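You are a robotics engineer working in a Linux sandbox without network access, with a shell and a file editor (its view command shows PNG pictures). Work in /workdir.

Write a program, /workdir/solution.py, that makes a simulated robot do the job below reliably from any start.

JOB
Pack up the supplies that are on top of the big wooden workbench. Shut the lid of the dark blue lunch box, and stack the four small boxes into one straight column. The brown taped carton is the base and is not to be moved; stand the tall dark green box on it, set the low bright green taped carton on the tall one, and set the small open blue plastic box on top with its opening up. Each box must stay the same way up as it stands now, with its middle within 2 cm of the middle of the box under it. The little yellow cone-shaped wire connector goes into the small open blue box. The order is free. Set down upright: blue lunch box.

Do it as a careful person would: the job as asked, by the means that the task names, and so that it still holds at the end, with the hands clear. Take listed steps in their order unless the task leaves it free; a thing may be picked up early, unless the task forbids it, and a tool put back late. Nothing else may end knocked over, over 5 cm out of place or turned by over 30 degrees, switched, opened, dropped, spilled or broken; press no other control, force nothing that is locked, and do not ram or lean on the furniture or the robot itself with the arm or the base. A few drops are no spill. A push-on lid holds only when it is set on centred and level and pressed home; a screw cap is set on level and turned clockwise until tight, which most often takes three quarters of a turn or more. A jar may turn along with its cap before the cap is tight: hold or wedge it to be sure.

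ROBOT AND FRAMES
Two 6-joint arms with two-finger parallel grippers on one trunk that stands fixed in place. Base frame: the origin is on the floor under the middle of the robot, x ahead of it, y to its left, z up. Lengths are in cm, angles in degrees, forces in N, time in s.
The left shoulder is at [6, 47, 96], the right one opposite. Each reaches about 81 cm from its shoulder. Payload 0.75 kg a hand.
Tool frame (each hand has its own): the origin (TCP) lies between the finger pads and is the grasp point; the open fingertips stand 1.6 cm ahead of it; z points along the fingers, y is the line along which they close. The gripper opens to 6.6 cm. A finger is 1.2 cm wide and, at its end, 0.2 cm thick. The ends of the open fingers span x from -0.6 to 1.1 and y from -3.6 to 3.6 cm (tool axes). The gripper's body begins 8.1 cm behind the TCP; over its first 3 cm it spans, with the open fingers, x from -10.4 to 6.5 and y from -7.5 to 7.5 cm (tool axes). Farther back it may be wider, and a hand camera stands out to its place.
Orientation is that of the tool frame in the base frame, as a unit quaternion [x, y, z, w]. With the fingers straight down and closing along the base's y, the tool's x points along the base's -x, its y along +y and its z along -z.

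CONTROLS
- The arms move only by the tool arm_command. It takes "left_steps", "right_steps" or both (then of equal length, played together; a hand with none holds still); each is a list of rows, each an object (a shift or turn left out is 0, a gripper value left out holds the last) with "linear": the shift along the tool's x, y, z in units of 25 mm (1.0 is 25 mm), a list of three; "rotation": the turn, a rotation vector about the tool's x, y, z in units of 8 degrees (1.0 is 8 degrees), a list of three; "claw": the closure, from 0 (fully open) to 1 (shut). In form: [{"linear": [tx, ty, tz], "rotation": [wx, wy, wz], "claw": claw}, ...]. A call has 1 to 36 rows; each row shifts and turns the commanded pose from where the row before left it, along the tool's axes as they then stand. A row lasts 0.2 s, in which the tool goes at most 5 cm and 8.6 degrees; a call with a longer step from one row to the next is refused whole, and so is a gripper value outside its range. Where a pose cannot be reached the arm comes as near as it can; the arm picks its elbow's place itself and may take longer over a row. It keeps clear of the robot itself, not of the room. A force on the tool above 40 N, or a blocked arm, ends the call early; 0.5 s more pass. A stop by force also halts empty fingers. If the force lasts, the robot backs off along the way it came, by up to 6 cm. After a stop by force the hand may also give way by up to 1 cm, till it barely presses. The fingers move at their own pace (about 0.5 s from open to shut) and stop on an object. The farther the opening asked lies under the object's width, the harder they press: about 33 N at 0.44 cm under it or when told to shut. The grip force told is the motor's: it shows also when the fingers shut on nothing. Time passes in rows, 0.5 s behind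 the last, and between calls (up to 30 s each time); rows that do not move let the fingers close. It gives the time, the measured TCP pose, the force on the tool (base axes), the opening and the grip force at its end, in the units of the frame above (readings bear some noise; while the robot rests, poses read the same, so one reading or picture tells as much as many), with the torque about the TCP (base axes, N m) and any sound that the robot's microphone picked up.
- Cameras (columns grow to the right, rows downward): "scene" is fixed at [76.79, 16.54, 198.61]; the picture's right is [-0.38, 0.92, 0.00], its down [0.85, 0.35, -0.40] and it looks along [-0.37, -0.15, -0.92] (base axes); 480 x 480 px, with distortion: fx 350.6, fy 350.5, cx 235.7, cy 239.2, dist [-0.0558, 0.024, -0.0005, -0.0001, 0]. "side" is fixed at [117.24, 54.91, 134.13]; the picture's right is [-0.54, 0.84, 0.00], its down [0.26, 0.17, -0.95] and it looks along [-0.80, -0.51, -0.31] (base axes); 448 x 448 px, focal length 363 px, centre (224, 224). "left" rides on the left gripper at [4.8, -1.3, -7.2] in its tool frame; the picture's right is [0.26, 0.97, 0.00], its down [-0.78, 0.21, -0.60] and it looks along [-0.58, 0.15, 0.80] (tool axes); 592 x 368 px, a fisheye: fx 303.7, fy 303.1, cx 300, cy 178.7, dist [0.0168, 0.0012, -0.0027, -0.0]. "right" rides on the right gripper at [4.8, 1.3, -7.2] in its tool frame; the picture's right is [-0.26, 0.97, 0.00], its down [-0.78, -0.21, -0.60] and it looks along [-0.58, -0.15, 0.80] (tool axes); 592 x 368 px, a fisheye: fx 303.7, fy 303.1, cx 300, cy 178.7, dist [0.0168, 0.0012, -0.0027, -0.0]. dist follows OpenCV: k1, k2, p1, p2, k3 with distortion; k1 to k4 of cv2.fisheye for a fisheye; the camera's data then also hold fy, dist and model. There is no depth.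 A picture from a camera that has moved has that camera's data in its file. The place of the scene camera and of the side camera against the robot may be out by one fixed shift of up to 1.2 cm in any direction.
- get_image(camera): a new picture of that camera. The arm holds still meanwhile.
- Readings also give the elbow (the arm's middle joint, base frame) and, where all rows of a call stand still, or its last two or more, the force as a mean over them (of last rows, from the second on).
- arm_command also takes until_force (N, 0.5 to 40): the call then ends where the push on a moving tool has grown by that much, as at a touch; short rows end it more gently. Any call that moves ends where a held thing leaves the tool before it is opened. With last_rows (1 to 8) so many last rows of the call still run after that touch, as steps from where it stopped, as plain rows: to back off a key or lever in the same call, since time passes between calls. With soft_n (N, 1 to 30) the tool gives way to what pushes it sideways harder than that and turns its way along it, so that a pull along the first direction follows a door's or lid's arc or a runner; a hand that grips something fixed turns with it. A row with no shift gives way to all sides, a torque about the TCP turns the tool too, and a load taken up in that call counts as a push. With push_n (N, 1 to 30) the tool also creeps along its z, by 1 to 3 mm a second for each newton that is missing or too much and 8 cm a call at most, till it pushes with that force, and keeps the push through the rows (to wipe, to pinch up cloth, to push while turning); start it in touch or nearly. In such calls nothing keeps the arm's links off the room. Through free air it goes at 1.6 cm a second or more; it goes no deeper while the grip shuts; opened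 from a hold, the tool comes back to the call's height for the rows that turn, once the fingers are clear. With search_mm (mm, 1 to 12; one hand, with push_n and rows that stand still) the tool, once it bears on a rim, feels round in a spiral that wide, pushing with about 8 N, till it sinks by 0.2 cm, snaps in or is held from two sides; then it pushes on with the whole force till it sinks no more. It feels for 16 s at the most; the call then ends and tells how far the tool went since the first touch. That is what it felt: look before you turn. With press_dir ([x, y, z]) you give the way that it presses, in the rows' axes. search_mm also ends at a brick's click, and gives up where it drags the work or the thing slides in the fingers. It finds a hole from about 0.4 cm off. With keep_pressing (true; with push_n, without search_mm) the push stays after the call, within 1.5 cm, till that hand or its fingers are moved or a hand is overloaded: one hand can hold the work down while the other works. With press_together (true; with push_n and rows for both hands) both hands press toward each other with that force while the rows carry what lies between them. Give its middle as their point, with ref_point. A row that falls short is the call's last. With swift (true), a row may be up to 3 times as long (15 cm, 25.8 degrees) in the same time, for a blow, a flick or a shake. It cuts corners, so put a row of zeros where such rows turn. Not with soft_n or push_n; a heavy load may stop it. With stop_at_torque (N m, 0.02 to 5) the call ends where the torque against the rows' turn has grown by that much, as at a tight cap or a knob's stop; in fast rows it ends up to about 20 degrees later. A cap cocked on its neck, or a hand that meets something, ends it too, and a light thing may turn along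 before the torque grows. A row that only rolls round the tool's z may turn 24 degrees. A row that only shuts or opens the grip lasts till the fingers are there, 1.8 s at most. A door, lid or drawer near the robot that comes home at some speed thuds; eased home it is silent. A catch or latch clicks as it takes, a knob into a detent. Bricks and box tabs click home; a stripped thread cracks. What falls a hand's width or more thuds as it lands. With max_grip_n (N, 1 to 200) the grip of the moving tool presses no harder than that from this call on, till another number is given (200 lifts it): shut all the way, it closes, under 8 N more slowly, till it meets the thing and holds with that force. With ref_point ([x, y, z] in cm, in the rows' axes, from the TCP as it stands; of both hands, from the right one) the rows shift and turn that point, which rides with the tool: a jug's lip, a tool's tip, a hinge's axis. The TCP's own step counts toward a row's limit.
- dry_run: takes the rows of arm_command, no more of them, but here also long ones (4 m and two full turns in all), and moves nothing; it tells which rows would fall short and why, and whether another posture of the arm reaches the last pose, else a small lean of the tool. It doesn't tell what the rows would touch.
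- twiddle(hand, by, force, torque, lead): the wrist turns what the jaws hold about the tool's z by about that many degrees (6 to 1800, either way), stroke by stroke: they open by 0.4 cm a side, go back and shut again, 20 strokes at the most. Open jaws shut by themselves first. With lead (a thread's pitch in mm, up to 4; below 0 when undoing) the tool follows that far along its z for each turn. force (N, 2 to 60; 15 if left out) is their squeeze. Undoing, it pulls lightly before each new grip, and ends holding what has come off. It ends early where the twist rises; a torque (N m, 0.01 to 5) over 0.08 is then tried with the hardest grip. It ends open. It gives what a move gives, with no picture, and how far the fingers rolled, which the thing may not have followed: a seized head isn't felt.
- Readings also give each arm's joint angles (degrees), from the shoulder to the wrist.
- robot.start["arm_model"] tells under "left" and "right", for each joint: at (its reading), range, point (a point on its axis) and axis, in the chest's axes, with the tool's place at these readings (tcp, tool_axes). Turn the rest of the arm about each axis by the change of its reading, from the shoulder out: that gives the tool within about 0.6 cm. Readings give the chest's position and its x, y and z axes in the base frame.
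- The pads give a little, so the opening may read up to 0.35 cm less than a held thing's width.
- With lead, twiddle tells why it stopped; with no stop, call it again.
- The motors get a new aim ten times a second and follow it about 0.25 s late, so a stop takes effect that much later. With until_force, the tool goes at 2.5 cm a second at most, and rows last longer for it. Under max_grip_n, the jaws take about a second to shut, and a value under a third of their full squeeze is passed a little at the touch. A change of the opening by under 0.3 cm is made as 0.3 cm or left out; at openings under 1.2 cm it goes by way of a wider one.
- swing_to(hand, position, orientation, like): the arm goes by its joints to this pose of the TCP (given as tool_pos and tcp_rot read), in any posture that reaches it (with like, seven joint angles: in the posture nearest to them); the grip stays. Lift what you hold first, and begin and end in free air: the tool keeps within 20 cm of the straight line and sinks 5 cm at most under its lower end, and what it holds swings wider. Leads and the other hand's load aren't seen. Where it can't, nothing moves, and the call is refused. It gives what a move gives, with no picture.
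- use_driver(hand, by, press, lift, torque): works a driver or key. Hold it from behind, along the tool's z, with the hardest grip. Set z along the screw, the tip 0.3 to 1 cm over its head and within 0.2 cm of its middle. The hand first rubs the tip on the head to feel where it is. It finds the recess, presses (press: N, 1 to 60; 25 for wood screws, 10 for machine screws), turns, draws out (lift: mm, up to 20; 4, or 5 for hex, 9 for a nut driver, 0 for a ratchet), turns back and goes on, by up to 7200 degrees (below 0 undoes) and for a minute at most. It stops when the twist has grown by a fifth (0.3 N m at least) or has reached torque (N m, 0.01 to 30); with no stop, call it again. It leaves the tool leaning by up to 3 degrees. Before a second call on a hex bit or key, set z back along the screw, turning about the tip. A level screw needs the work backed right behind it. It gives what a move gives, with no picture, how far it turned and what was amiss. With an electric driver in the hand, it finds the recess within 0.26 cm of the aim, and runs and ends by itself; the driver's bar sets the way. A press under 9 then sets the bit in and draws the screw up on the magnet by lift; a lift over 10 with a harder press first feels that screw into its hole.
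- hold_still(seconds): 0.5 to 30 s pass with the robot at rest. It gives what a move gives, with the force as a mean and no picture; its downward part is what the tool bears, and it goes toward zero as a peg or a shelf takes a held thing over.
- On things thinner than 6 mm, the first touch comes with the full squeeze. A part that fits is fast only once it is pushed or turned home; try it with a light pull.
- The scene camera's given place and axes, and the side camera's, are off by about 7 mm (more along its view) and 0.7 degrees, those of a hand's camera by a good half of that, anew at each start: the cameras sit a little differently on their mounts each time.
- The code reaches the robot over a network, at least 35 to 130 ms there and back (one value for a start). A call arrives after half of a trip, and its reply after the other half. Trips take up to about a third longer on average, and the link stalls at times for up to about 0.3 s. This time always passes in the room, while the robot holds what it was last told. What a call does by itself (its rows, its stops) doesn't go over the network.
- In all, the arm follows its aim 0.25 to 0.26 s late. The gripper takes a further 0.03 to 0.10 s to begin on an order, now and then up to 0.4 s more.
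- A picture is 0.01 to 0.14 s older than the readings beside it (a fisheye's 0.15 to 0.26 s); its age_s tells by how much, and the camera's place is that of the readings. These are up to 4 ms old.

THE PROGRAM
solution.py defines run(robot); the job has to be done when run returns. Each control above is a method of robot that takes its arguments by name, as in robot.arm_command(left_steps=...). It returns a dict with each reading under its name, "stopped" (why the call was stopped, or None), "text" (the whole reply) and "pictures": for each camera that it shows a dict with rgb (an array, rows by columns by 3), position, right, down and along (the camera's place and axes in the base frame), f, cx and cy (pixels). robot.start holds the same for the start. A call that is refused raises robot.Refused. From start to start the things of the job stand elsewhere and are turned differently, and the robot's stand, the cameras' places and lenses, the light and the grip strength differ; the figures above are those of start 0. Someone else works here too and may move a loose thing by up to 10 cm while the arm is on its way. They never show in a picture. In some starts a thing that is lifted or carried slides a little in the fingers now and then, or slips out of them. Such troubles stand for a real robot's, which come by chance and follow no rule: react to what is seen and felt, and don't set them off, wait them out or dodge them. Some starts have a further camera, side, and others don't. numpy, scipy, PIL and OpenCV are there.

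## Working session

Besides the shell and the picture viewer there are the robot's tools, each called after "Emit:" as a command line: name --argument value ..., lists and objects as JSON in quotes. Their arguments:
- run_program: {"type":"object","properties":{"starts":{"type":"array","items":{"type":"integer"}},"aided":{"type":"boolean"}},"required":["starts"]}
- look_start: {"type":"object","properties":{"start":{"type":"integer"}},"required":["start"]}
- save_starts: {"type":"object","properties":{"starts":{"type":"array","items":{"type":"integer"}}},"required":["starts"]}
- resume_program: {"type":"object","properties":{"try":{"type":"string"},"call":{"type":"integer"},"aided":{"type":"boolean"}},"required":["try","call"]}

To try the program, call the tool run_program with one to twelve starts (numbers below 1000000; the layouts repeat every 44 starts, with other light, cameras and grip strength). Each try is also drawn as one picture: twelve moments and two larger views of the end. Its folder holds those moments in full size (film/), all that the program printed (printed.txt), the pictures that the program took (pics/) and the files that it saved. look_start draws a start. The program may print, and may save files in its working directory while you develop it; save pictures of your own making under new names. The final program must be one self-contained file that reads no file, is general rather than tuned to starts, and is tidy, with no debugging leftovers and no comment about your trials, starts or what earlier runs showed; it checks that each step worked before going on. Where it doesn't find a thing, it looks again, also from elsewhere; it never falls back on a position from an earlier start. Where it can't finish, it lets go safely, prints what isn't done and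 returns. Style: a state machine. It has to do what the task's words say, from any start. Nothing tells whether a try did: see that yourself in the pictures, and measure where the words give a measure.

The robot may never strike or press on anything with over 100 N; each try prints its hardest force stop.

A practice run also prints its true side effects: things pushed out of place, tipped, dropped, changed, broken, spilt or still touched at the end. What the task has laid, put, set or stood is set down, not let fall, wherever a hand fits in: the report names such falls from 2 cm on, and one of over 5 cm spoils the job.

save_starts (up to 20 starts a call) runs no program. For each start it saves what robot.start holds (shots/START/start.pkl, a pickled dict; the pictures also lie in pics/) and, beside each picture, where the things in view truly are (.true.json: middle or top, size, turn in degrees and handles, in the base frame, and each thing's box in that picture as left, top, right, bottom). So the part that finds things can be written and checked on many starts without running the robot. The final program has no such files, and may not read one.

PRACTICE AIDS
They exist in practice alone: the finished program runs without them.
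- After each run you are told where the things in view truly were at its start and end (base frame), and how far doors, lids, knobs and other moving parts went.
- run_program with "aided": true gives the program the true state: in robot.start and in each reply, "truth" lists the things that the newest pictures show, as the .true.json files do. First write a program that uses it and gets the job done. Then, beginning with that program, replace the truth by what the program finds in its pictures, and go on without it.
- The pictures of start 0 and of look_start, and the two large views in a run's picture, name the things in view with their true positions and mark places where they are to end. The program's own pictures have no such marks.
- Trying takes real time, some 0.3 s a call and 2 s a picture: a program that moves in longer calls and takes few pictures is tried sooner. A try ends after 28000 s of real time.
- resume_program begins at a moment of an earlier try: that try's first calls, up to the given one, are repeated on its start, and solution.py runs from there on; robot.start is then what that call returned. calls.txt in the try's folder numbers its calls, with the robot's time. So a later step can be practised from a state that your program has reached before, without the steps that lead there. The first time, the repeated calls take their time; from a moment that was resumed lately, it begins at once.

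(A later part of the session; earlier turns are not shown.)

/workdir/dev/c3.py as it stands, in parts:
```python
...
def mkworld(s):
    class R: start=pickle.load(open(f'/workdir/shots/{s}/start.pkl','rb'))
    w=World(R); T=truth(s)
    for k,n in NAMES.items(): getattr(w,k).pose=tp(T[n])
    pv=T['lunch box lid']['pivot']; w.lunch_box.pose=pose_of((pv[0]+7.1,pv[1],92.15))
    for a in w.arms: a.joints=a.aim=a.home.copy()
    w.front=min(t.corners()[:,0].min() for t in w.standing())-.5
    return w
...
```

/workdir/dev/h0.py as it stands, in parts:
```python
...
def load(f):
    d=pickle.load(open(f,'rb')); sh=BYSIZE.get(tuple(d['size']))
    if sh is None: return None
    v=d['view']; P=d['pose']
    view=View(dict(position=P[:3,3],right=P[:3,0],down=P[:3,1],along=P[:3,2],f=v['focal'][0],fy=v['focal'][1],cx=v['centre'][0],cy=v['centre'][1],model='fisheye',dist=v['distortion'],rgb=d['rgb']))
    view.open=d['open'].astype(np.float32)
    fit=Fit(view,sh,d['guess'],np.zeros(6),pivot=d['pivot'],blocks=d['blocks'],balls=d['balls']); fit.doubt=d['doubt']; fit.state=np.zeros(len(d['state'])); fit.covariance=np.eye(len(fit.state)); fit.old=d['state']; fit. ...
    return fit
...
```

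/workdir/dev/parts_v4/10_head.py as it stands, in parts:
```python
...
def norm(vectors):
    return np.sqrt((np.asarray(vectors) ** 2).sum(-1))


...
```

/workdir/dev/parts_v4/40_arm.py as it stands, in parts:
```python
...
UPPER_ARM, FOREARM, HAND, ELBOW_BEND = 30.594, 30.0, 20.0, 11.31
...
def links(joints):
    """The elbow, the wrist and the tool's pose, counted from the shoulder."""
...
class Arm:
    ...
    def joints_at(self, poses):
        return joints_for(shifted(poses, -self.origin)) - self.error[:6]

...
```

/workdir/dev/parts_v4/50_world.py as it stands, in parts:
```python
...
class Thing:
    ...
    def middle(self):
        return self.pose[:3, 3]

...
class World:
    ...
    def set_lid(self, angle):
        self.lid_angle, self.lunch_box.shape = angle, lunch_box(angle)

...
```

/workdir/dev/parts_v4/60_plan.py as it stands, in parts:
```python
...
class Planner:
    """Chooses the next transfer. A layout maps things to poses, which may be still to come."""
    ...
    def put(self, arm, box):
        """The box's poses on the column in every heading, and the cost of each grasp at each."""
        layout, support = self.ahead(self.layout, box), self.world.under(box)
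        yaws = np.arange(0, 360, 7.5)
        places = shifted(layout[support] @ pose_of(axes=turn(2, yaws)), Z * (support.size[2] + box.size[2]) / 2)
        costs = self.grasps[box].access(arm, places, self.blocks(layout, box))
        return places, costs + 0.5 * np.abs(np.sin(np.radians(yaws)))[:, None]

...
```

```bash
cd /workdir/runs; grep -n "=====" 031_start2/log.txt | head -24 | tr '\n' ' '; echo; awk '/===== PICK/{n++} n==1' 031_start2/log.txt | sed 's/stopped.*40 N.*/STOP40/' | cut -c1-210 | head -75; ls 031_start2/film 031_start2/pics | head -30
```

```text
1:===== SURVEY cpu 0 28:===== PLAN cpu 4 29:===== ALIGN cpu 4 47:===== PLAN cpu 5 48:===== LID cpu 5 69:===== SURVEY cpu 7 80:===== PLAN cpu 8 81:===== PICK cpu 8 105:===== STOW cpu 9 125:===== RECOVER cpu 9 134:===== SURVEY cpu 9 143:===== PLAN cpu 11 144:===== ALIGN cpu 11 161:===== PLAN cpu 12 162:===== PICK cpu 28 197:===== SET_ASIDE cpu 29 225:===== SURVEY cpu 30 236:===== SEARCH cpu 31 310:===== PLAN cpu 34 311:===== PICK cpu 34 344:===== STACK cpu 37 377:===== SURVEY cpu 39 390:===== SEARCH cpu 40 463:===== PLAN cpu 40 
===== PICK cpu 8
== left wire connector pitch 70 [-0.01 -0.02  0.85] gate 5.0 None None
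  #38 t78 l 2 [ 30.77  51.28 122.58] q [-10 -26  84   0 100   0] F [1 1 0] w 6.6 0.2   
  #39 t84 l 23 [ 51.31  30.02 102.33] q [ 29   4 102 -33  44  52] F [1 0 6] w 6.6 0.0   
    follow miss [-0.06  0.03  0.12  0.01  0.16  0.24] dq [-0.04 -0.08 -0.21 -0.17  0.5   0.03] moved [-39.4  29.9  17.5  33.3 -57.3 -52.1]
  #40 pic left
    fit [2.4 1.5 2.4] #40 f0.98 s1.00 o0.96 x0.5 pose [61.95 29.24 91.2 ] yaw-59.1 lean0.0 cam [ 0.16  0.02 -0.24  0.1   0.29  0.07]
    sight left wire connector OK err [ 0.01  0.09  0.08 -0.76  1.66 -1.13  0.12 -1.79  0.22] rel [-5.05 -9.74 10.89] truth [62.4, 31.1, 91.2] yaw -78.0 tilt 0
  #41 t85 l 2 [ 51.31  29.95 102.29] q [ 29   4 102 -33  43  52] F [ 3 -3  7] w 4.01 0.0   
  #42 t89 l 16 [60.3  30.97 98.14] q [19 29 67 -8 64 21] F [-23   7  -6] w 4.01 0.0   
    follow miss [ 0.01 -0.01  0.12 -0.08 -0.01  0.01] dq [ 0.02 -0.02 -0.19 -0.09  0.17  0.04] moved [ 10.4  24.6 -34.9 -24.6  20.7  31. ]
  #43 pic left
    fit [2.4 1.5 2.4] #43 f0.95 s1.00 o0.99 x0.6 pose [61.94 29.23 91.2 ] yaw-59.1 lean0.0 cam [ 0.17  0.16 -0.2  -0.15  0.07  0.18]
    sight left wire connector OK err [ 0.1   0.21  0.14 -0.89  1.51 -1.24  0.25 -1.65  0.15] rel [-1.11 -1.62  6.59] truth [62.4, 31.1, 91.2] yaw -78.0 tilt 0
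  #44 t91 l 6 [60.52 30.8  97.16] q [19 29 67 -9 62 21] F [ 4 -1  8] w 4.01 0.0   
    follow miss [-0.01 -0.01  0.06  0.04 -0.25  0.23] dq [-0.09 -0.15  0.2   0.26 -0.23 -0.41] moved [-0.1  0.9  0.6  0.3 -1.4 -0.1]
  #45 pic left
    fit [2.4 1.5 2.4] #45 f0.95 s1.00 o1.00 x0.5 pose [61.94 29.23 91.2 ] yaw-59.2 lean0.0 cam [ 0.09  0.02 -0.01 -0.29  0.29  0.2 ]
    sight left wire connector OK err [ 0.16  0.22  0.15 -1.24  1.68 -1.32  0.42 -1.61  0.19] rel [-0.83 -1.42  5.59] truth [62.4, 31.1, 91.2] yaw -78.0 tilt 0
  #46 t94 l 10 [62.25 30.93 92.54] q [18 35 68 -9 57 21] F [-20   5   0] w 4.01 0.0   
    follow miss [ 0.1   0.15  0.12  0.18 -0.2   0.08] dq [ 0.09 -0.04 -0.11  0.25  0.02 -0.04] moved [ 0.6  5.2  0.3  0.3 -5.6  0.3]
  #47 t96 l 2 [62.47 30.97 92.55] q [18 35 67 -9 57 21] F [-14   4   1] w 2.28 8.5 {'max_grip_n': 10}  
  #48 t98 l 11 [62.37 30.99 94.84] q [18 34 64 -9 61 20] F [ 1  0 -9] w 2.28 8.3   
    follow miss [-0.09 -0.01 -0.21  0.09  0.66  0.04] dq [-0.    0.34 -0.35 -0.16  0.65  0.07] moved [-0.  -1.1 -2.9 -0.3  3.9  0.6]
===== STOW cpu 9
  #49 t102 l 13 [ 57.02  41.21 107.26] q [ 7 14 72  0 70 -4] F [22 -4  6] w 2.28 8.4   
    follow miss [ 0.05  0.03  0.08 -0.1  -0.25  0.2 ] dq [ 0.04 -0.07  0.01 -0.01 -0.2  -0.16] moved [ 11.8 -19.5   7.8  -8.4   8.6  24. ]
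  #50 pic left
    fit [9.5 5.7 7. ] #50 f0.99 s0.64 o0.93 x1.1 pose [64.47 37.75 93.5 ] yaw0.2 lean0.0 cam [-0.24  0.05  0.29  0.23  0.03 -0.34]
    sight left open blue box OK err [ 0.2   0.17 -0.03 -1.17  1.97 -0.91  0.22 -1.63  0.36] rel [-7.83  1.72 13.72] truth [64.9, 39.6, 93.5] yaw 0.0 tilt 0
  #51 t105 l 10 [ 59.77  40.6  105.57] q [  7  22  62  -1  74 -30] F [-16   2  -5] w 2.28 8.6   
  #52 t106 l swing_to [ 60.01  40.55 105.5 ] q [  7  23  62  -1  74 -32] F [-23   3 -11] w 2.28 8.3   
  #53 t106 l swing_to [ 60.61  40.47 105.1 ] q [  7  25  59  -1  75 -37] F [-25   4 -10] w 2.28 8.6   
  #54 t107 l swing_to [ 61.16  40.39 104.62] q [  7  26  58  -1  75 -44] F [-26   3 -11] w 2.28 8.5   
  #55 t108 l swing_to [ 61.76  40.22 104.22] q [  7  29  54  -1  77 -49] F [-27   4 -11] w 2.28 8.7   
  #56 t109 l swing_to [ 62.18  40.03 103.76] q [  8  30  53  -2  78 -55] F [-20   3  -5] w 2.28 9.0   
  #57 t110 l swing_to [ 62.8  39.9 103.2] q [  8  32  50  -2  78 -61] F [-28   4 -10] w 2.28 8.0   
  #58 t110 l swing_to [ 63.27  39.75 102.74] q [  8  34  48  -2  80 -67] F [-29   4 -10] w 2.28 8.4   
  #59 t111 l swing_to [ 63.74  39.63 102.19] q [  8  36  46  -2  80 -73] F [-31   5 -11] w 2.28 8.0   
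  #60 t112 l swing_to [ 64.16  39.5  101.58] q [  8  38  44  -2  81 -79] F [-30   4 -10] w 2.28 8.7   
  #61 t113 l swing_to [ 64.47  39.42 101.24] q [  8  39  42  -2  82 -83] F [-2  1 -1] w 1.13 0.1  stopped (left hand): the held thing left the tool; the commanded pose is now the measured one ['stopped (left ha
!!!! the left arm stopped: stopped (left hand): the held thing left the tool; the commanded pose is now the measured one
  #62 t114 l swing_to [ 64.53  39.45 101.25] q [  8  39  42  -2  82 -83] F [24 -2  8] w 0.0 3.6   
!!!! the wire connector slipped out of the fingers
===== RECOVER cpu 9
  #63 t115 l swing_to [ 64.42  39.54 101.23] q [  8  39  42  -2  83 -83] F [15 -3 -1] w 0.0 3.8   
  #64 t116 l swing_to [ 62.52  41.43 104.86] q [  6  33  46  -2  84 -76] F [32 -4  8] w 0.0 4.2   
  #65 t117 l swing_to [ 60.    43.22 108.03] q [  5  27  50  -2  86 -68] F [29 -2 10] w 0.0 4.1   
  #66 t118 l swing_to [ 57.19  44.94 110.88] q [  3  21  54  -2  87 -60] F [27 -2 13] w 0.0 3.9   
  #67 t118 l swing_to [ 54.33  46.39 113.54] q [  1  15  58  -1  89 -52] F [22  0 12] w 0.0 3.9   
  #68 t119 l swing_to [ 51.07  47.8  115.82] q [  0   9  62  -1  91 -44] F [21  0 11] w 0.0 4.3   
  #69 t123 l 15 [ 31.19  51.46 122.02] q [-10 -25  85   0 100   0] F [9 2 9] w 0.0 3.8   
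    follow miss [ 0.    0.02  0.09 -0.08 -0.46 -0.1 ] dq [ 0.24 -0.2   0.06 -0.27 -0.3   0.23] moved [ 18.1 -64.   43.3  -2.2  17.7 -83.1]
===== SURVEY cpu 9
  #70 pic scene
    survey lunch box (array([ 53.59, -41.07,  92.15]), 1) truth [54.1, -39.0, 92.2] yaw 90.0 tilt 0
    survey brown carton (array([49.75,  0.31, 93.  ]), -33) truth [50.0, 2.3, 93.0] yaw -33.0 tilt 0
    survey tall dark green box (array([ 63.76, -24.8 ,  97.5 ]), 0) truth [64.0, -22.9, 97.5] yaw 0.0 tilt 0
    survey bright green carton (array([60.99, 14.61, 92.  ]), -1) truth [61.4, 16.5, 92.0] yaw 0.0 tilt 0
    survey open blue box (array([64.47, 37.75, 93.5 ]), 0) truth [64.9, 39.6, 93.5] yaw 0.0 tilt 0
    survey wire connector (array([64.13, 38.31, 91.2 ]), -149) truth [63.2, 39.7, 91.0] yaw 86.0 tilt 97
    missing []
===== PLAN cpu 11
===== ALIGN cpu 11
  #71 t126 l 2 [ 31.16  51.45 121.98] q [-10 -25  85   0 100   0] F [2 2 4] w 6.6 0.1   
  #72 t129 l 12 [ 46.5   40.65 114.04] q [  9 -10  91   0  67   0] F [-1  0  5] w 6.6 0.0   
    follow miss [-0.02 -0.05 -0.09 -0.13  0.27  0.19] dq [-0.07  0.11 -0.02 -0.01  0.15 -0.31] moved [-19.   15.4   6.1   0.1 -33.    0. ]
  #73 pic left
    fit [9.5 5.7 7. ] #73 f0.99 s1.00 o1.00 x1.3 pose [64.47 37.76 93.5 ] yaw-0.1 lean0.0 cam [-0.52 -1.78 -0.01 -0.89  1.65  0.73]
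    sight left open blue box OK err [-0.04  0.03  0.04 -0.61  1.42 -1.02 -0.06 -1.62  0.29] rel [-18.49   1.08  20.53] truth [64.9, 39.6, 93.5] yaw 0.0 tilt 0
  #74 t133 l 12 [ 31.05  51.39 121.95] q [-10 -25  85   0 100   0] F [ 3 -1 -9] w 6.6 0.1   
    follow miss [-0.14 -0.05  0.02  0.   -0.08  0.13] dq [-0.11 -0.29  0.19  0.07  0.02 -0.22] moved [ 18.9 -15.2  -6.3   0.1  33.2   0.1]
  #75 t134 r 2 [ 30.85 -51.38 121.82] q [-10 -25  85   0 100   0] F [-2 -1 -5] w 6.6 0.1   
  #76 t137 r 13 [ 46.27 -30.97 117.4 ] q [22  0 72  0 82  1] F [-15  -6 -11] w 6.6 0.2   
    follow miss [ 0.16  0.24 -0.35  0.4   0.2  -0.11] dq [ 0.07  0.29  0.33  0.32 -0.59  0.32] moved [ 31.3  25.  -13.8   0.1 -18.    0.5]
031_start2/film:
00_0s.png
01_89s.png
02_340s.png
03_546s.png
04_733s.png
05_1079s.png
06_1202s.png
07_1444s.png
08_1541s.png
09_1749s.png
10_1981s.png
11_2082s.png

031_start2/pics:
000_left.json
000_left.png
000_right.json
000_right.png
000_scene.json
000_scene.png
000_side.json
000_side.png
020_scene.json
020_scene.png
024_left.json
024_left.png
029_right.json
029_right.png
035_scene.json
```

```bash
cd /workdir/runs; for d in 0{17,23,29,31}_*; do echo -n "$d: "; grep "'max_grip_n': 10" $d/log.txt | grep -v " w 0.0 " | sed 's/.* w \([0-9.]*\) \([0-9.]*\).*/\1,\2/' | tr '\n' ' '; echo; done
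```

```text
017_start0: 0.07,0.0 1.28,9.2 
017_start26: 0.04,0.1 1.33,8.9 
017_start28: 1.29,8.3 
017_start7: 0.02,0.1 1.27,8.2 
023_start20: 0.02,0.0 2.32,8.4 
023_start36: 0.07,0.0 1.29,9.3 
023_start41: 1.26,10.7 
023_start5: 1.29,8.2 
029_start11: 1.15,9.0 
029_start19: 0.02,0.1 1.26,8.3 
029_start29: 0.02,0.1 1.28,8.7 
029_start4: 1.26,9.4 
029_start49: 1.34,9.2 
029_start85: 0.05,0.0 1.39,9.0 
031_start1: 0.04,0.0 
031_start11: 1.15,8.4 
031_start12: 1.24,8.7 
031_start13: 1.19,9.4 
031_start2: 2.28,8.5 
031_start6: 1.61,7.9 
031_start8: 0.03,0.1 1.28,10.4 
031_start9: 1.23,10.7 
```

```bash
cd /workdir/dev; cat > k5.py <<'EOF'
from c3 import *
def burden(q,w=.35): return np.sin(np.radians(q[...,1]+ELBOW_BEND))+.6*np.sin(np.radians(q[...,1]+q[...,2]))+w*norm(links(q)[2][...,:2,3])/30
for s in range(44):
    w=mkworld(s); w.set_lid(0); w.stowed=True; p=Planner(w); b=w.tall_box; out=[]
    for arm in w.arms:
        ends,take=p.take(arm,b,p.layout); places,put=p.put(arm,b); G=p.grasps[b].poses
        bt=burden(arm.joints_at(ends[:,None]@G)); bp=burden(arm.joints_at(places[:,None]@G))
        def d(c,bb):
            if not np.isfinite(c.min()): return '      --       '
            return 'c%.1f b%.2f/%.2f'%(c.min(),bb.ravel()[c.argmin()],bb[c<c.min()+2.5].min())
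        out.append(arm.side[0]+' take '+d(take,bt)+' put '+d(put+p.grasps[b].costs,bp))
    print('%2d'%s,b.middle[:2],w.base.middle[:2],' | '.join(out))
EOF
python3 k5.py
```

```text
 0 [ 49.  -18.6] [64.9 -6.8] l take       --        put c5.0 b2.37/2.37 | r take c0.0 b1.50/1.40 put c0.0 b2.19/2.01
 1 [64.2 -8. ] [51.   1.8] l take       --        put c0.4 b2.05/1.69 | r take c0.2 b2.24/2.14 put c0.0 b1.99/1.80
 2 [ 64.  -22.9] [50.   2.3] l take       --        put c0.0 b1.81/1.64 | r take c0.0 b1.89/1.76 put c0.4 b2.08/1.78
 3 [ 64.8 -17.7] [58.1 -1.7] l take       --        put c0.5 b2.18/2.01 | r take c0.0 b2.02/1.90 put c0.0 b2.08/1.91
 4 [ 63.9 -10.2] [ 52.  -11.8] l take       --        put c1.0 b2.26/2.15 | r take c0.1 b2.19/2.07 put c0.0 b1.67/1.44
 5 [58.5 -3.6] [57.4  7.9] l take c5.2 b2.36/2.36 put c0.0 b1.98/1.72 | r take c0.0 b2.21/2.12 put c1.2 b2.27/2.17
 6 [ 48.3 -26.8] [ 61.7 -14.1] l take       --        put       --        | r take c0.0 b1.26/1.13 put c0.0 b1.97/1.73
 7 [ 62.2 -20.8] [59.4 -1.7] l take       --        put c0.5 b2.22/2.05 | r take c0.0 b1.86/1.74 put c0.0 b2.16/1.96
 8 [ 53.3 -18.7] [50.5 -3.8] l take       --        put c0.0 b2.04/1.85 | r take c0.0 b1.63/1.52 put c0.3 b2.02/1.61
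 9 [52.  -7.9] [62.1  0.7] l take       --        put c0.5 b2.22/2.07 | r take c0.0 b1.91/1.82 put c0.6 b2.23/2.10
10 [ 62.6 -18. ] [62.2  2. ] l take       --        put c0.1 b2.21/2.03 | r take c0.0 b1.94/1.82 put c1.0 b2.26/2.14
11 [ 55.2 -10. ] [57.9  9.9] l take       --        put c0.4 b2.08/1.69 | r take c0.0 b1.93/1.83 put c1.7 b2.30/2.25
12 [ 71.5 -13.7] [61.6  0.8] l take       --        put c0.0 b2.21/2.05 | r take c0.5 b2.30/2.22 put c0.6 b2.20/2.09
13 [56.3 -6.4] [58.9  3.9] l take       --        put c0.0 b2.16/1.88 | r take c0.0 b2.06/1.97 put c0.5 b2.21/2.10
14 [49.1 -2.3] [62.4 -1.9] l take c0.0 b2.18/2.11 put c1.0 b2.26/2.15 | r take c0.0 b2.02/1.95 put c0.1 b2.22/2.04
15 [ 61.7 -21.3] [61.5 -9.2] l take       --        put c3.8 b2.33/2.33 | r take c0.0 b1.84/1.72 put c0.0 b2.02/1.83
16 [ 55.4 -26.2] [65.9 -5.5] l take       --        put c4.7 b2.36/2.36 | r take c0.0 b1.52/1.39 put c0.1 b2.23/2.07
17 [ 50.9 -12.7] [ 64.5 -11.1] l take       --        put       --        | r take c0.0 b1.73/1.63 put c0.1 b2.12/1.89
18 [49.2  1.9] [58.5  6.9] l take c0.0 b2.04/1.96 put c0.1 b2.10/1.79 | r take c0.0 b2.17/2.10 put c1.1 b2.28/2.17
19 [ 59.  -31.5] [65.2 -8.4] l take       --        put       --        | r take c0.0 b1.55/1.41 put c0.1 b2.17/1.98
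20 [61.1 -8.6] [53.8  2.9] l take       --        put c0.2 b2.07/1.74 | r take c0.0 b2.13/2.03 put c0.0 b2.11/1.92
21 [ 65.7 -22.5] [ 61.7 -10.3] l take       --        put c5.3 b2.38/2.38 | r take c0.0 b1.95/1.83 put c0.0 b1.98/1.81
22 [ 69.8 -15.7] [63.8 -4. ] l take       --        put c1.8 b2.31/2.25 | r take c0.0 b2.23/2.12 put c0.5 b2.19/2.04
23 [ 56.7 -25.3] [66.2 -7.7] l take       --        put       --        | r take c0.0 b1.58/1.45 put c0.1 b2.20/2.03
24 [48.9 -5.5] [49.4  5.8] l take c1.3 b2.27/2.23 put c0.3 b1.94/1.52 | r take c0.0 b1.91/1.83 put c0.0 b2.06/1.88
25 [62.7 -7.3] [53.5  6.6] l take       --        put c0.3 b2.05/1.63 | r take c0.0 b2.22/2.12 put c0.0 b2.18/2.02
26 [ 64.8 -12.8] [61.8 -0.6] l take       --        put c0.3 b2.22/2.09 | r take c0.0 b2.14/2.03 put c0.6 b2.22/2.06
27 [ 49.4 -12.7] [50. -2.] l take       --        put c0.2 b2.10/1.78 | r take c0.0 b1.69/1.60 put c0.0 b1.87/1.65
28 [ 51. -17.] [51.6 -0.3] l take       --        put c0.0 b2.00/1.77 | r take c0.0 b1.61/1.50 put c0.2 b2.07/1.75
29 [60.  -2.6] [54.3 13.7] l take c5.0 b2.36/2.36 put c0.1 b1.89/1.47 | r take c0.4 b2.25/2.19 put c2.4 b2.32/2.27
30 [61.9 -8.9] [63.6  4.7] l take       --        put c0.1 b2.20/2.01 | r take c0.0 b2.15/2.05 put c2.4 b2.31/2.26
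31 [ 54.5 -23.2] [58.5 -5.3] l take       --        put c0.5 b2.23/2.12 | r take c0.0 b1.55/1.43 put c0.1 b2.13/1.83
32 [ 64.7 -23.9] [56.2 -8.9] l take       --        put c0.8 b2.27/2.17 | r take c0.0 b1.89/1.76 put c0.3 b2.07/1.66
33 [ 63.3 -19.9] [58.8 -3. ] l take       --        put c0.2 b2.22/2.07 | r take c0.0 b1.92/1.80 put c0.4 b2.12/1.90
34 [54.5 -8.8] [66.2  5.6] l take       --        put c0.7 b2.23/2.08 | r take c0.0 b1.94/1.85 put c5.1 b2.38/2.38
35 [ 67.1 -20.3] [61.5 -6. ] l take       --        put c1.9 b2.29/2.24 | r take c0.0 b2.04/1.92 put c0.2 b2.15/1.91
36 [ 61.5 -10. ] [57.5  0.8] l take       --        put c0.0 b2.15/1.92 | r take c0.0 b2.11/2.00 put c0.3 b2.16/1.96
37 [ 66.4 -20.2] [66.5 -7.4] l take       --        put       --        | r take c0.0 b2.02/1.90 put c0.1 b2.20/2.05
38 [57.2 -0.2] [59.1 10.3] l take c0.7 b2.27/2.21 put c0.1 b2.05/1.72 | r take c0.5 b2.25/2.20 put c2.8 b2.30/2.30
39 [ 66.3 -23.1] [54.9 -7.4] l take       --        put c0.6 b2.20/2.08 | r take c0.0 b1.96/1.84 put c0.0 b1.86/1.65
40 [ 69.  -25.1] [ 67.  -14.7] l take       --        put       --        | r take c0.0 b2.02/1.89 put c0.0 b2.09/1.91
41 [ 69.  -10.6] [56.7 15.6] l take       --        put c0.2 b1.88/1.51 | r take c0.5 b2.29/2.22 put       --       
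42 [57.3 -4.4] [65.4 13.6] l take c5.5 b2.36/2.36 put c0.3 b2.16/1.87 | r take c0.0 b2.15/2.06 put       --       
43 [62.7 -4.7] [49.9 -4.9] l take       --        put c0.1 b2.12/1.87 | r take c1.0 b2.26/2.19 put c0.0 b1.98/1.56
```

```bash
cd /workdir/runs; for d in 0{17,23,29,31}_*; do echo -n "$d: "; grep "click" $d/log.txt | grep "^  #" | head -1 | cut -c1-110; done; sed -n 36,68p 031_start12/log.txt | sed 's/stopped.*40 N.*/STOP40/'| cut -c1-170;  sed -n 164,193p 031_start12/log.txt | sed 's/stopped.*40 N.*/STOP40/'| cut -c1-170; cat ../shots/12/pics/000_scene.true.json | python3 -c "
import json,sys
d=json.load(sys.stdin)
d=d if isinstance(d,list) else d.get('things',d)
for t in d:
    if 'lunch' in t['name']: print(t)"
```

```text
017_start0:   #26 t60 r 4 [ 56.53 -38.54  99.1 ] q [11 21 75 -3 70  8] F [16  4 22] w 0.07 0.4   ['heard: click']
017_start26:   #26 t58 r 6 [ 57.59 -38.38  99.26] q [10 22 73 -1 68 12] F [ 7  4 12] w 0.04 0.1   ['heard: click']
017_start28:   #27 t60 r 5 [ 57.42 -39.32  99.22] q [ 8 22 74  0 68 10] F [ 9  0 16] w 0.0 0.0   ['heard: click']
017_start7:   #25 t56 r 5 [ 57.86 -38.85  99.47] q [ 9 22 74  1 67 11] F [5 2 8] w 0.02 0.0   ['heard: click']
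023_start20:   #32 t68 r 5 [ 56.74 -39.14  98.99] q [ 9 23 73  0 72  7] F [-7  0  1] w 0.02 0.2   ['heard: click']
023_start36:   #27 t60 r 8 [ 57.12 -38.58  99.42] q [12 21 76 -7 67 11] F [10  3 17] w 0.07 0.1   ['heard: click']
023_start41:   #37 t80 r 5 [ 60.42 -33.14  99.44] q [16 25 72 -7 59 19] F [ 6  1 27] w 0.0 10.4   ['heard: click']
023_start5:   #26 t61 r 6 [ 61.5  -34.07  99.39] q [15 26 70 -5 59 18] F [ 5  2 10] w 0.0 25.9   ['heard: click']
029_start11:   #30 t71 r 5 [ 62.17 -32.99  99.51] q [17 28 67 -9 59 19] F [12  3 22] w 0.0 14.3   ['heard: click']
029_start19:   #28 t68 r 5 [ 56.88 -49.67  99.15] q [-3 20 77  1 68 -4] F [ 2  0 17] w 0.02 0.0   ['heard: click']
029_start29:   #36 t75 r 5 [ 56.72 -28.34  99.3 ] q [19 26 68  3 70 -3] F [10  1 21] w 0.02 0.1   ['heard: click']
029_start4:   #40 t78 r 5 [ 55.98 -39.64  99.13] q [10 20 78 -4 68  8] F [10  2 24] w 0.0 13.0   ['heard: click']
029_start49:   #42 t77 r 5 [ 61.05 -33.91  99.33] q [16 25 72 -7 57 19] F [ 6  0 15] w 0.0 0.6   ['heard: click']
029_start85:   #27 t68 r 5 [ 61.27 -32.91  99.49] q [16 27 68 -6 60 18] F [17  4 22] w 0.05 0.0   ['heard: click']
031_start1:   #34 t79 r 5 [ 56.78 -39.52  99.13] q [10 22 75 -4 69  5] F [15  1 29] w 0.04 0.0   ['heard: click']
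031_start11:   #30 t70 r 5 [ 62.08 -32.95  99.51] q [16 28 67 -8 59 18] F [-2 -1 14] w 0.0 14.2   ['heard: click']
031_start12:   #93 t200 r 5 [ 61.66 -33.74  99.15] q [16 28 67 -9 62 16] F [17  4 31] w 0.0 2.0   ['heard: click']
031_start13:   #41 t80 r 5 [ 57.07 -33.69  99.22] q [15 24 71  0 70  2] F [12  3 20] w 0.0 12.9   ['heard: click']
031_start2:   #33 t68 r 7 [ 57.   -38.86  99.1 ] q [ 9 22 74  0 70 12] F [ 6  3 13] w 0.0 0.2   ['heard: click']
031_start6:   #33 t69 r 5 [ 55.44 -48.13  99.09] q [-1 18 81 -2 67  3] F [ 0  0 -1] w 0.0 0.1  stopped in row 4 (right han
031_start8:   #31 t71 r 5 [ 57.12 -34.16  99.4 ] q [16 24 71 -7 70 16] F [-12  -4  -1] w 0.03 0.8   ['heard: click']
031_start9:   #37 t82 r 5 [ 55.62 -38.25  99.37] q [11 17 82 -2 63 11] F [11  3 27] w 0.0 25.6   ['heard: click']
===== LID cpu 6
  #14 t33 r 2 [ 30.87 -51.32 121.8 ] q [-10 -25  85   0 100   0] F [ 5 -4  3] w 0.0 9.4 {'max_grip_n': 10}  
  #15 t40 r 30 [ 42.76 -33.7  104.91] q [ 34 -18 128 -57  35  69] F [0 2 7] w 0.0 9.2   
    follow miss [-0.04 -0.08 -0.03 -0.02  0.05  0.08] dq [-0.16 -0.14  0.15  0.18 -0.17 -0.29] moved [ 44.1   7.1  42.4 -57.1 -65.6  68.5]
  #16 pic scene
    survey lunch box (array([ 58.04, -35.66,  92.15]), 0) truth [59.0, -34.0, 92.1] yaw 90.0 tilt 0
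    missing []
  #17 t49 r 36 [ 57.17 -33.63 104.51] q [ 19  14  81 -14  55  21] F [-18  -6  -8] w 0.0 9.6   
  #18 t52 r 13 [ 61.64 -33.61 101.6 ] q [16 28 62 -9 68 15] F [-24  -7  -8] w 0.0 9.4   
    follow miss [-0.14  0.11  0.1   0.43  0.19  0.25] dq [-0.04 -0.23  0.13  0.6   0.12 -0.34] moved [-17.6  46.7 -66.5  47.6  32.8 -53.2]
  #19 t54 r 9 [ 61.73 -33.84  99.85] q [ 16  28  64 -10  65  16] F [4 1 7] w 0.0 9.2   
    follow miss [-0.04 -0.12  0.23 -0.19 -0.15 -0.2 ] dq [-0.01 -0.25  0.01 -0.31  0.17  0.2 ] moved [ 0.   0.6  2.8 -0.7 -3.   0.7]
  #20 t56 r 6 [ 61.79 -33.66  99.6 ] q [16 29 64 -9 64 16] F [ 6  1 11] w 0.0 9.3   
    follow miss [ 0.02  0.05  0.39  0.16 -0.14  0.22] dq [-0.03 -0.12 -0.51  0.26  0.42 -0.34] moved [ 0.   0.3  0.7  0.2 -0.9 -0.1]
  #21 t58 r 7 [ 61.9  -33.65  99.52] q [ 16  28  65 -10  63  16] F [15  4 17] w 0.0 9.2   
    follow miss [ 0.13  0.06  0.71  0.05 -0.91 -0.01] dq [ 0.1  -0.41 -0.42 -0.26 -0.04  0.14] moved [ 0.   0.2  1.1 -0.3 -1.1  0.4]
    == touched at -0.5 above goal (3.5,)
  #22 t60 r 5 [ 61.89 -33.64  99.56] q [ 16  28  65 -10  63  16] F [-4 -2  6] w 0.0 9.0   
  #23 t62 r 5 [ 61.88 -33.64  99.57] q [ 16  28  65 -10  63  16] F [ 3  0 11] w 0.0 9.3   
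  #24 t63 r 5 [ 61.82 -33.65  99.57] q [ 16  28  65 -10  63  16] F [-1 -2 10] w 0.0 9.5   
  #25 t65 r 5 [ 61.79 -33.67  99.55] q [ 16  28  65 -10  64  16] F [-3 -2 11] w 0.0 8.8   
  #26 t66 r 5 [ 61.78 -33.67  99.53] q [ 16  28  65 -10  64  16] F [11  3 19] w 0.0 9.1   
  #27 t68 r 5 [ 61.78 -33.68  99.5 ] q [ 16  28  65 -10  64  16] F [13  1 21] w 0.0 9.4   
  #28 t70 r 5 [ 61.77 -33.69  99.49] q [ 16  28  65 -10  64  16] F [ 8  2 23] w 0.0 9.4   
  #29 t72 r 5 [ 61.74 -33.67  99.61] q [ 16  28  65 -10  64  16] F [-12  -4  -4] w 0.0 0.0  STOP40
!!!! the right arm STOP40
  #30 t72 r swing_to [ 61.73 -33.68  99.65] q [ 16  28  65 -10  64  16] F [5 1 0] w 0.0 0.1   
  #31 t74 r 7 [ 61.64 -33.72 101.3 ] q [16 28 62 -9 67 15] F [-20  -5  -9] w 0.0 0.0   
    follow miss [-0.14  0.   -0.2   0.3   0.34  0.31] dq [-0.14 -0.17  0.56  0.57 -0.2  -0.46] moved [-0.1  0.2 -4.   0.5  4.1 -0.9]
!!!! the lid's catch did not click
===== RECOVER cpu 7
  #32 t79 r 18 [ 30.93 -51.54 122.05] q [-10 -25  85   0 100   0] F [11  0 12] w 0.0 0.1   
    follow miss [-0.26 -0.1   0.12 -0.11 -0.21 -0.14] dq [-0.32 -0.43  0.1   0.01  0.11 -0.19] moved [-26.2 -53.2  23.2   8.6  32.6 -14.9]
===== LID cpu 15
  #76 t170 r 2 [ 30.78 -51.3  121.9 ] q [-10 -26  85   0 100   0] F [6 0 6] w 0.0 1.6 {'max_grip_n': 10}  
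  #77 t174 r 18 [ 61.01 -34.61 103.17] q [16 26 62 -9 69 15] F [-17  -5  -4] w 0.0 1.8   
  #78 t175 r swing_to [ 61.64 -33.69 101.91] q [16 28 61 -9 68 16] F [-21  -7  -5] w 0.0 2.0   
  #79 t176 r 2 [ 61.69 -33.53 101.93] q [ 17  28  61 -10  68  16] F [-20  -6  -6] w 0.0 1.7   
    follow miss [-0.02  0.2   0.29 -0.18 -0.44  0.06] dq [ 0.33 -0.18 -0.13 -0.41 -0.02  0.29] moved [ 26.5  54.  -24.5  -9.6 -32.2  15.4]
  #80 pic scene
    survey lunch box (array([ 58.04, -35.66,  92.15]), 0) truth [58.9, -33.9, 92.1] yaw 90.0 tilt 0
    missing []
  #81 t179 r 5 [ 61.64 -33.69 101.38] q [16 28 62 -9 68 15] F [7 4 6] w 0.0 1.9   
    follow miss [-0.06  0.04 -0.26  0.11 -0.05 -0.1 ] dq [ 0.05 -0.18  0.8  -0.01 -0.68  0.26] moved [-0.3  0.2  0.1  0.4  0.  -0.3]
  #82 t181 r 8 [ 61.73 -33.9   99.78] q [ 16  29  64 -10  65  16] F [6 3 7] w 0.0 1.9   
    follow miss [ 0.03 -0.18  0.03 -0.19 -0.03 -0.39] dq [-0.07  0.01 -0.07 -0.34  0.12  0.35] moved [-0.1  0.3  2.6 -0.2 -2.7  0.2]
  #83 t183 r 7 [ 61.76 -33.66  99.57] q [16 29 65 -9 64 16] F [20  5 11] w 0.0 1.8   
    follow miss [ 0.06  0.06  0.23  0.26 -0.26  0.15] dq [-0.05 -0.09 -0.21  0.27 -0.05 -0.23] moved [ 0.1  0.   0.8  0.3 -0.9 -0.2]
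  #84 t185 r 7 [ 61.82 -33.63  99.53] q [ 16  28  66 -10  63  16] F [15  5 17] w 0.0 1.8   
    follow miss [ 0.12  0.09  0.59 -0.02 -1.02  0.29] dq [ 0.12 -0.48 -0.04 -0.27 -0.47 -0.1 ] moved [ 0.   0.1  0.9 -0.3 -0.7  0.3]
    == touched at -0.6 above goal (3.5,)
  #85 t187 r 5 [ 61.82 -33.63  99.55] q [ 16  28  66 -10  63  16] F [-1  0  7] w 0.0 1.6   
  #86 t188 r 5 [ 61.82 -33.63  99.53] q [ 16  28  66 -10  63  16] F [19  6 18] w 0.0 1.0   
  #87 t190 r 5 [ 61.82 -33.63  99.54] q [ 16  28  66 -10  63  16] F [10  4 17] w 0.0 1.6   
  #88 t192 r 5 [ 61.82 -33.64  99.53] q [ 16  28  66 -10  63  16] F [ 0  0 14] w 0.0 2.3   
  #89 t193 r 5 [ 61.77 -33.66  99.5 ] q [ 16  28  66 -10  62  16] F [-4 -1 13] w 0.0 1.8   
  #90 t195 r 5 [ 61.73 -33.7   99.49] q [ 16  28  66 -10  62  16] F [19  5 25] w 0.0 1.4   
  #91 t197 r 5 [ 61.72 -33.71  99.46] q [16 28 66 -9 62 16] F [14  4 26] w 0.0 1.9   
  #92 t198 r 5 [ 61.77 -33.72  99.45] q [ 16  28  66 -10  62  16] F [22  4 32] w 0.0 1.9   
  #93 t200 r 5 [ 61.66 -33.74  99.15] q [16 28 67 -9 62 16] F [17  4 31] w 0.0 2.0   ['heard: click']
  #94 t203 r 14 [ 61.66 -33.76 101.65] q [16 28 61 -9 68 15] F [-23  -7  -8] w 0.0 1.6   
    follow miss [-0.04 -0.03  0.02  0.34  0.17  0.02] dq [-0.16 -0.06  0.02  0.46  0.1  -0.2 ] moved [ 0.1  0.4 -5.6  0.3  5.8 -0.7]
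===== SURVEY cpu 16
{'name': 'lunch box lid', 'centre': [47.8, -34.0, 101.0], 'handles': [[47.6, -34.0, 108.1]], 'moves': 'turns', 'axis': [0.0, -1.0, 0.0], 'pivot': [51.9, -34.0, 94.4], 'now': 105.0, 'shut_open': [0.0, 105.0], 'box': [92, 272, 170, 320]}
{'name': 'lunch box', 'centre': [59.0, -34.0, 92.1], 'size': [21.0, 13.8, 4.3], 'yaw': 90.0, 'tilt': 0, 'foot_top_z': [90.0, 94.3], 'box': [112, 297, 186, 362]}
```

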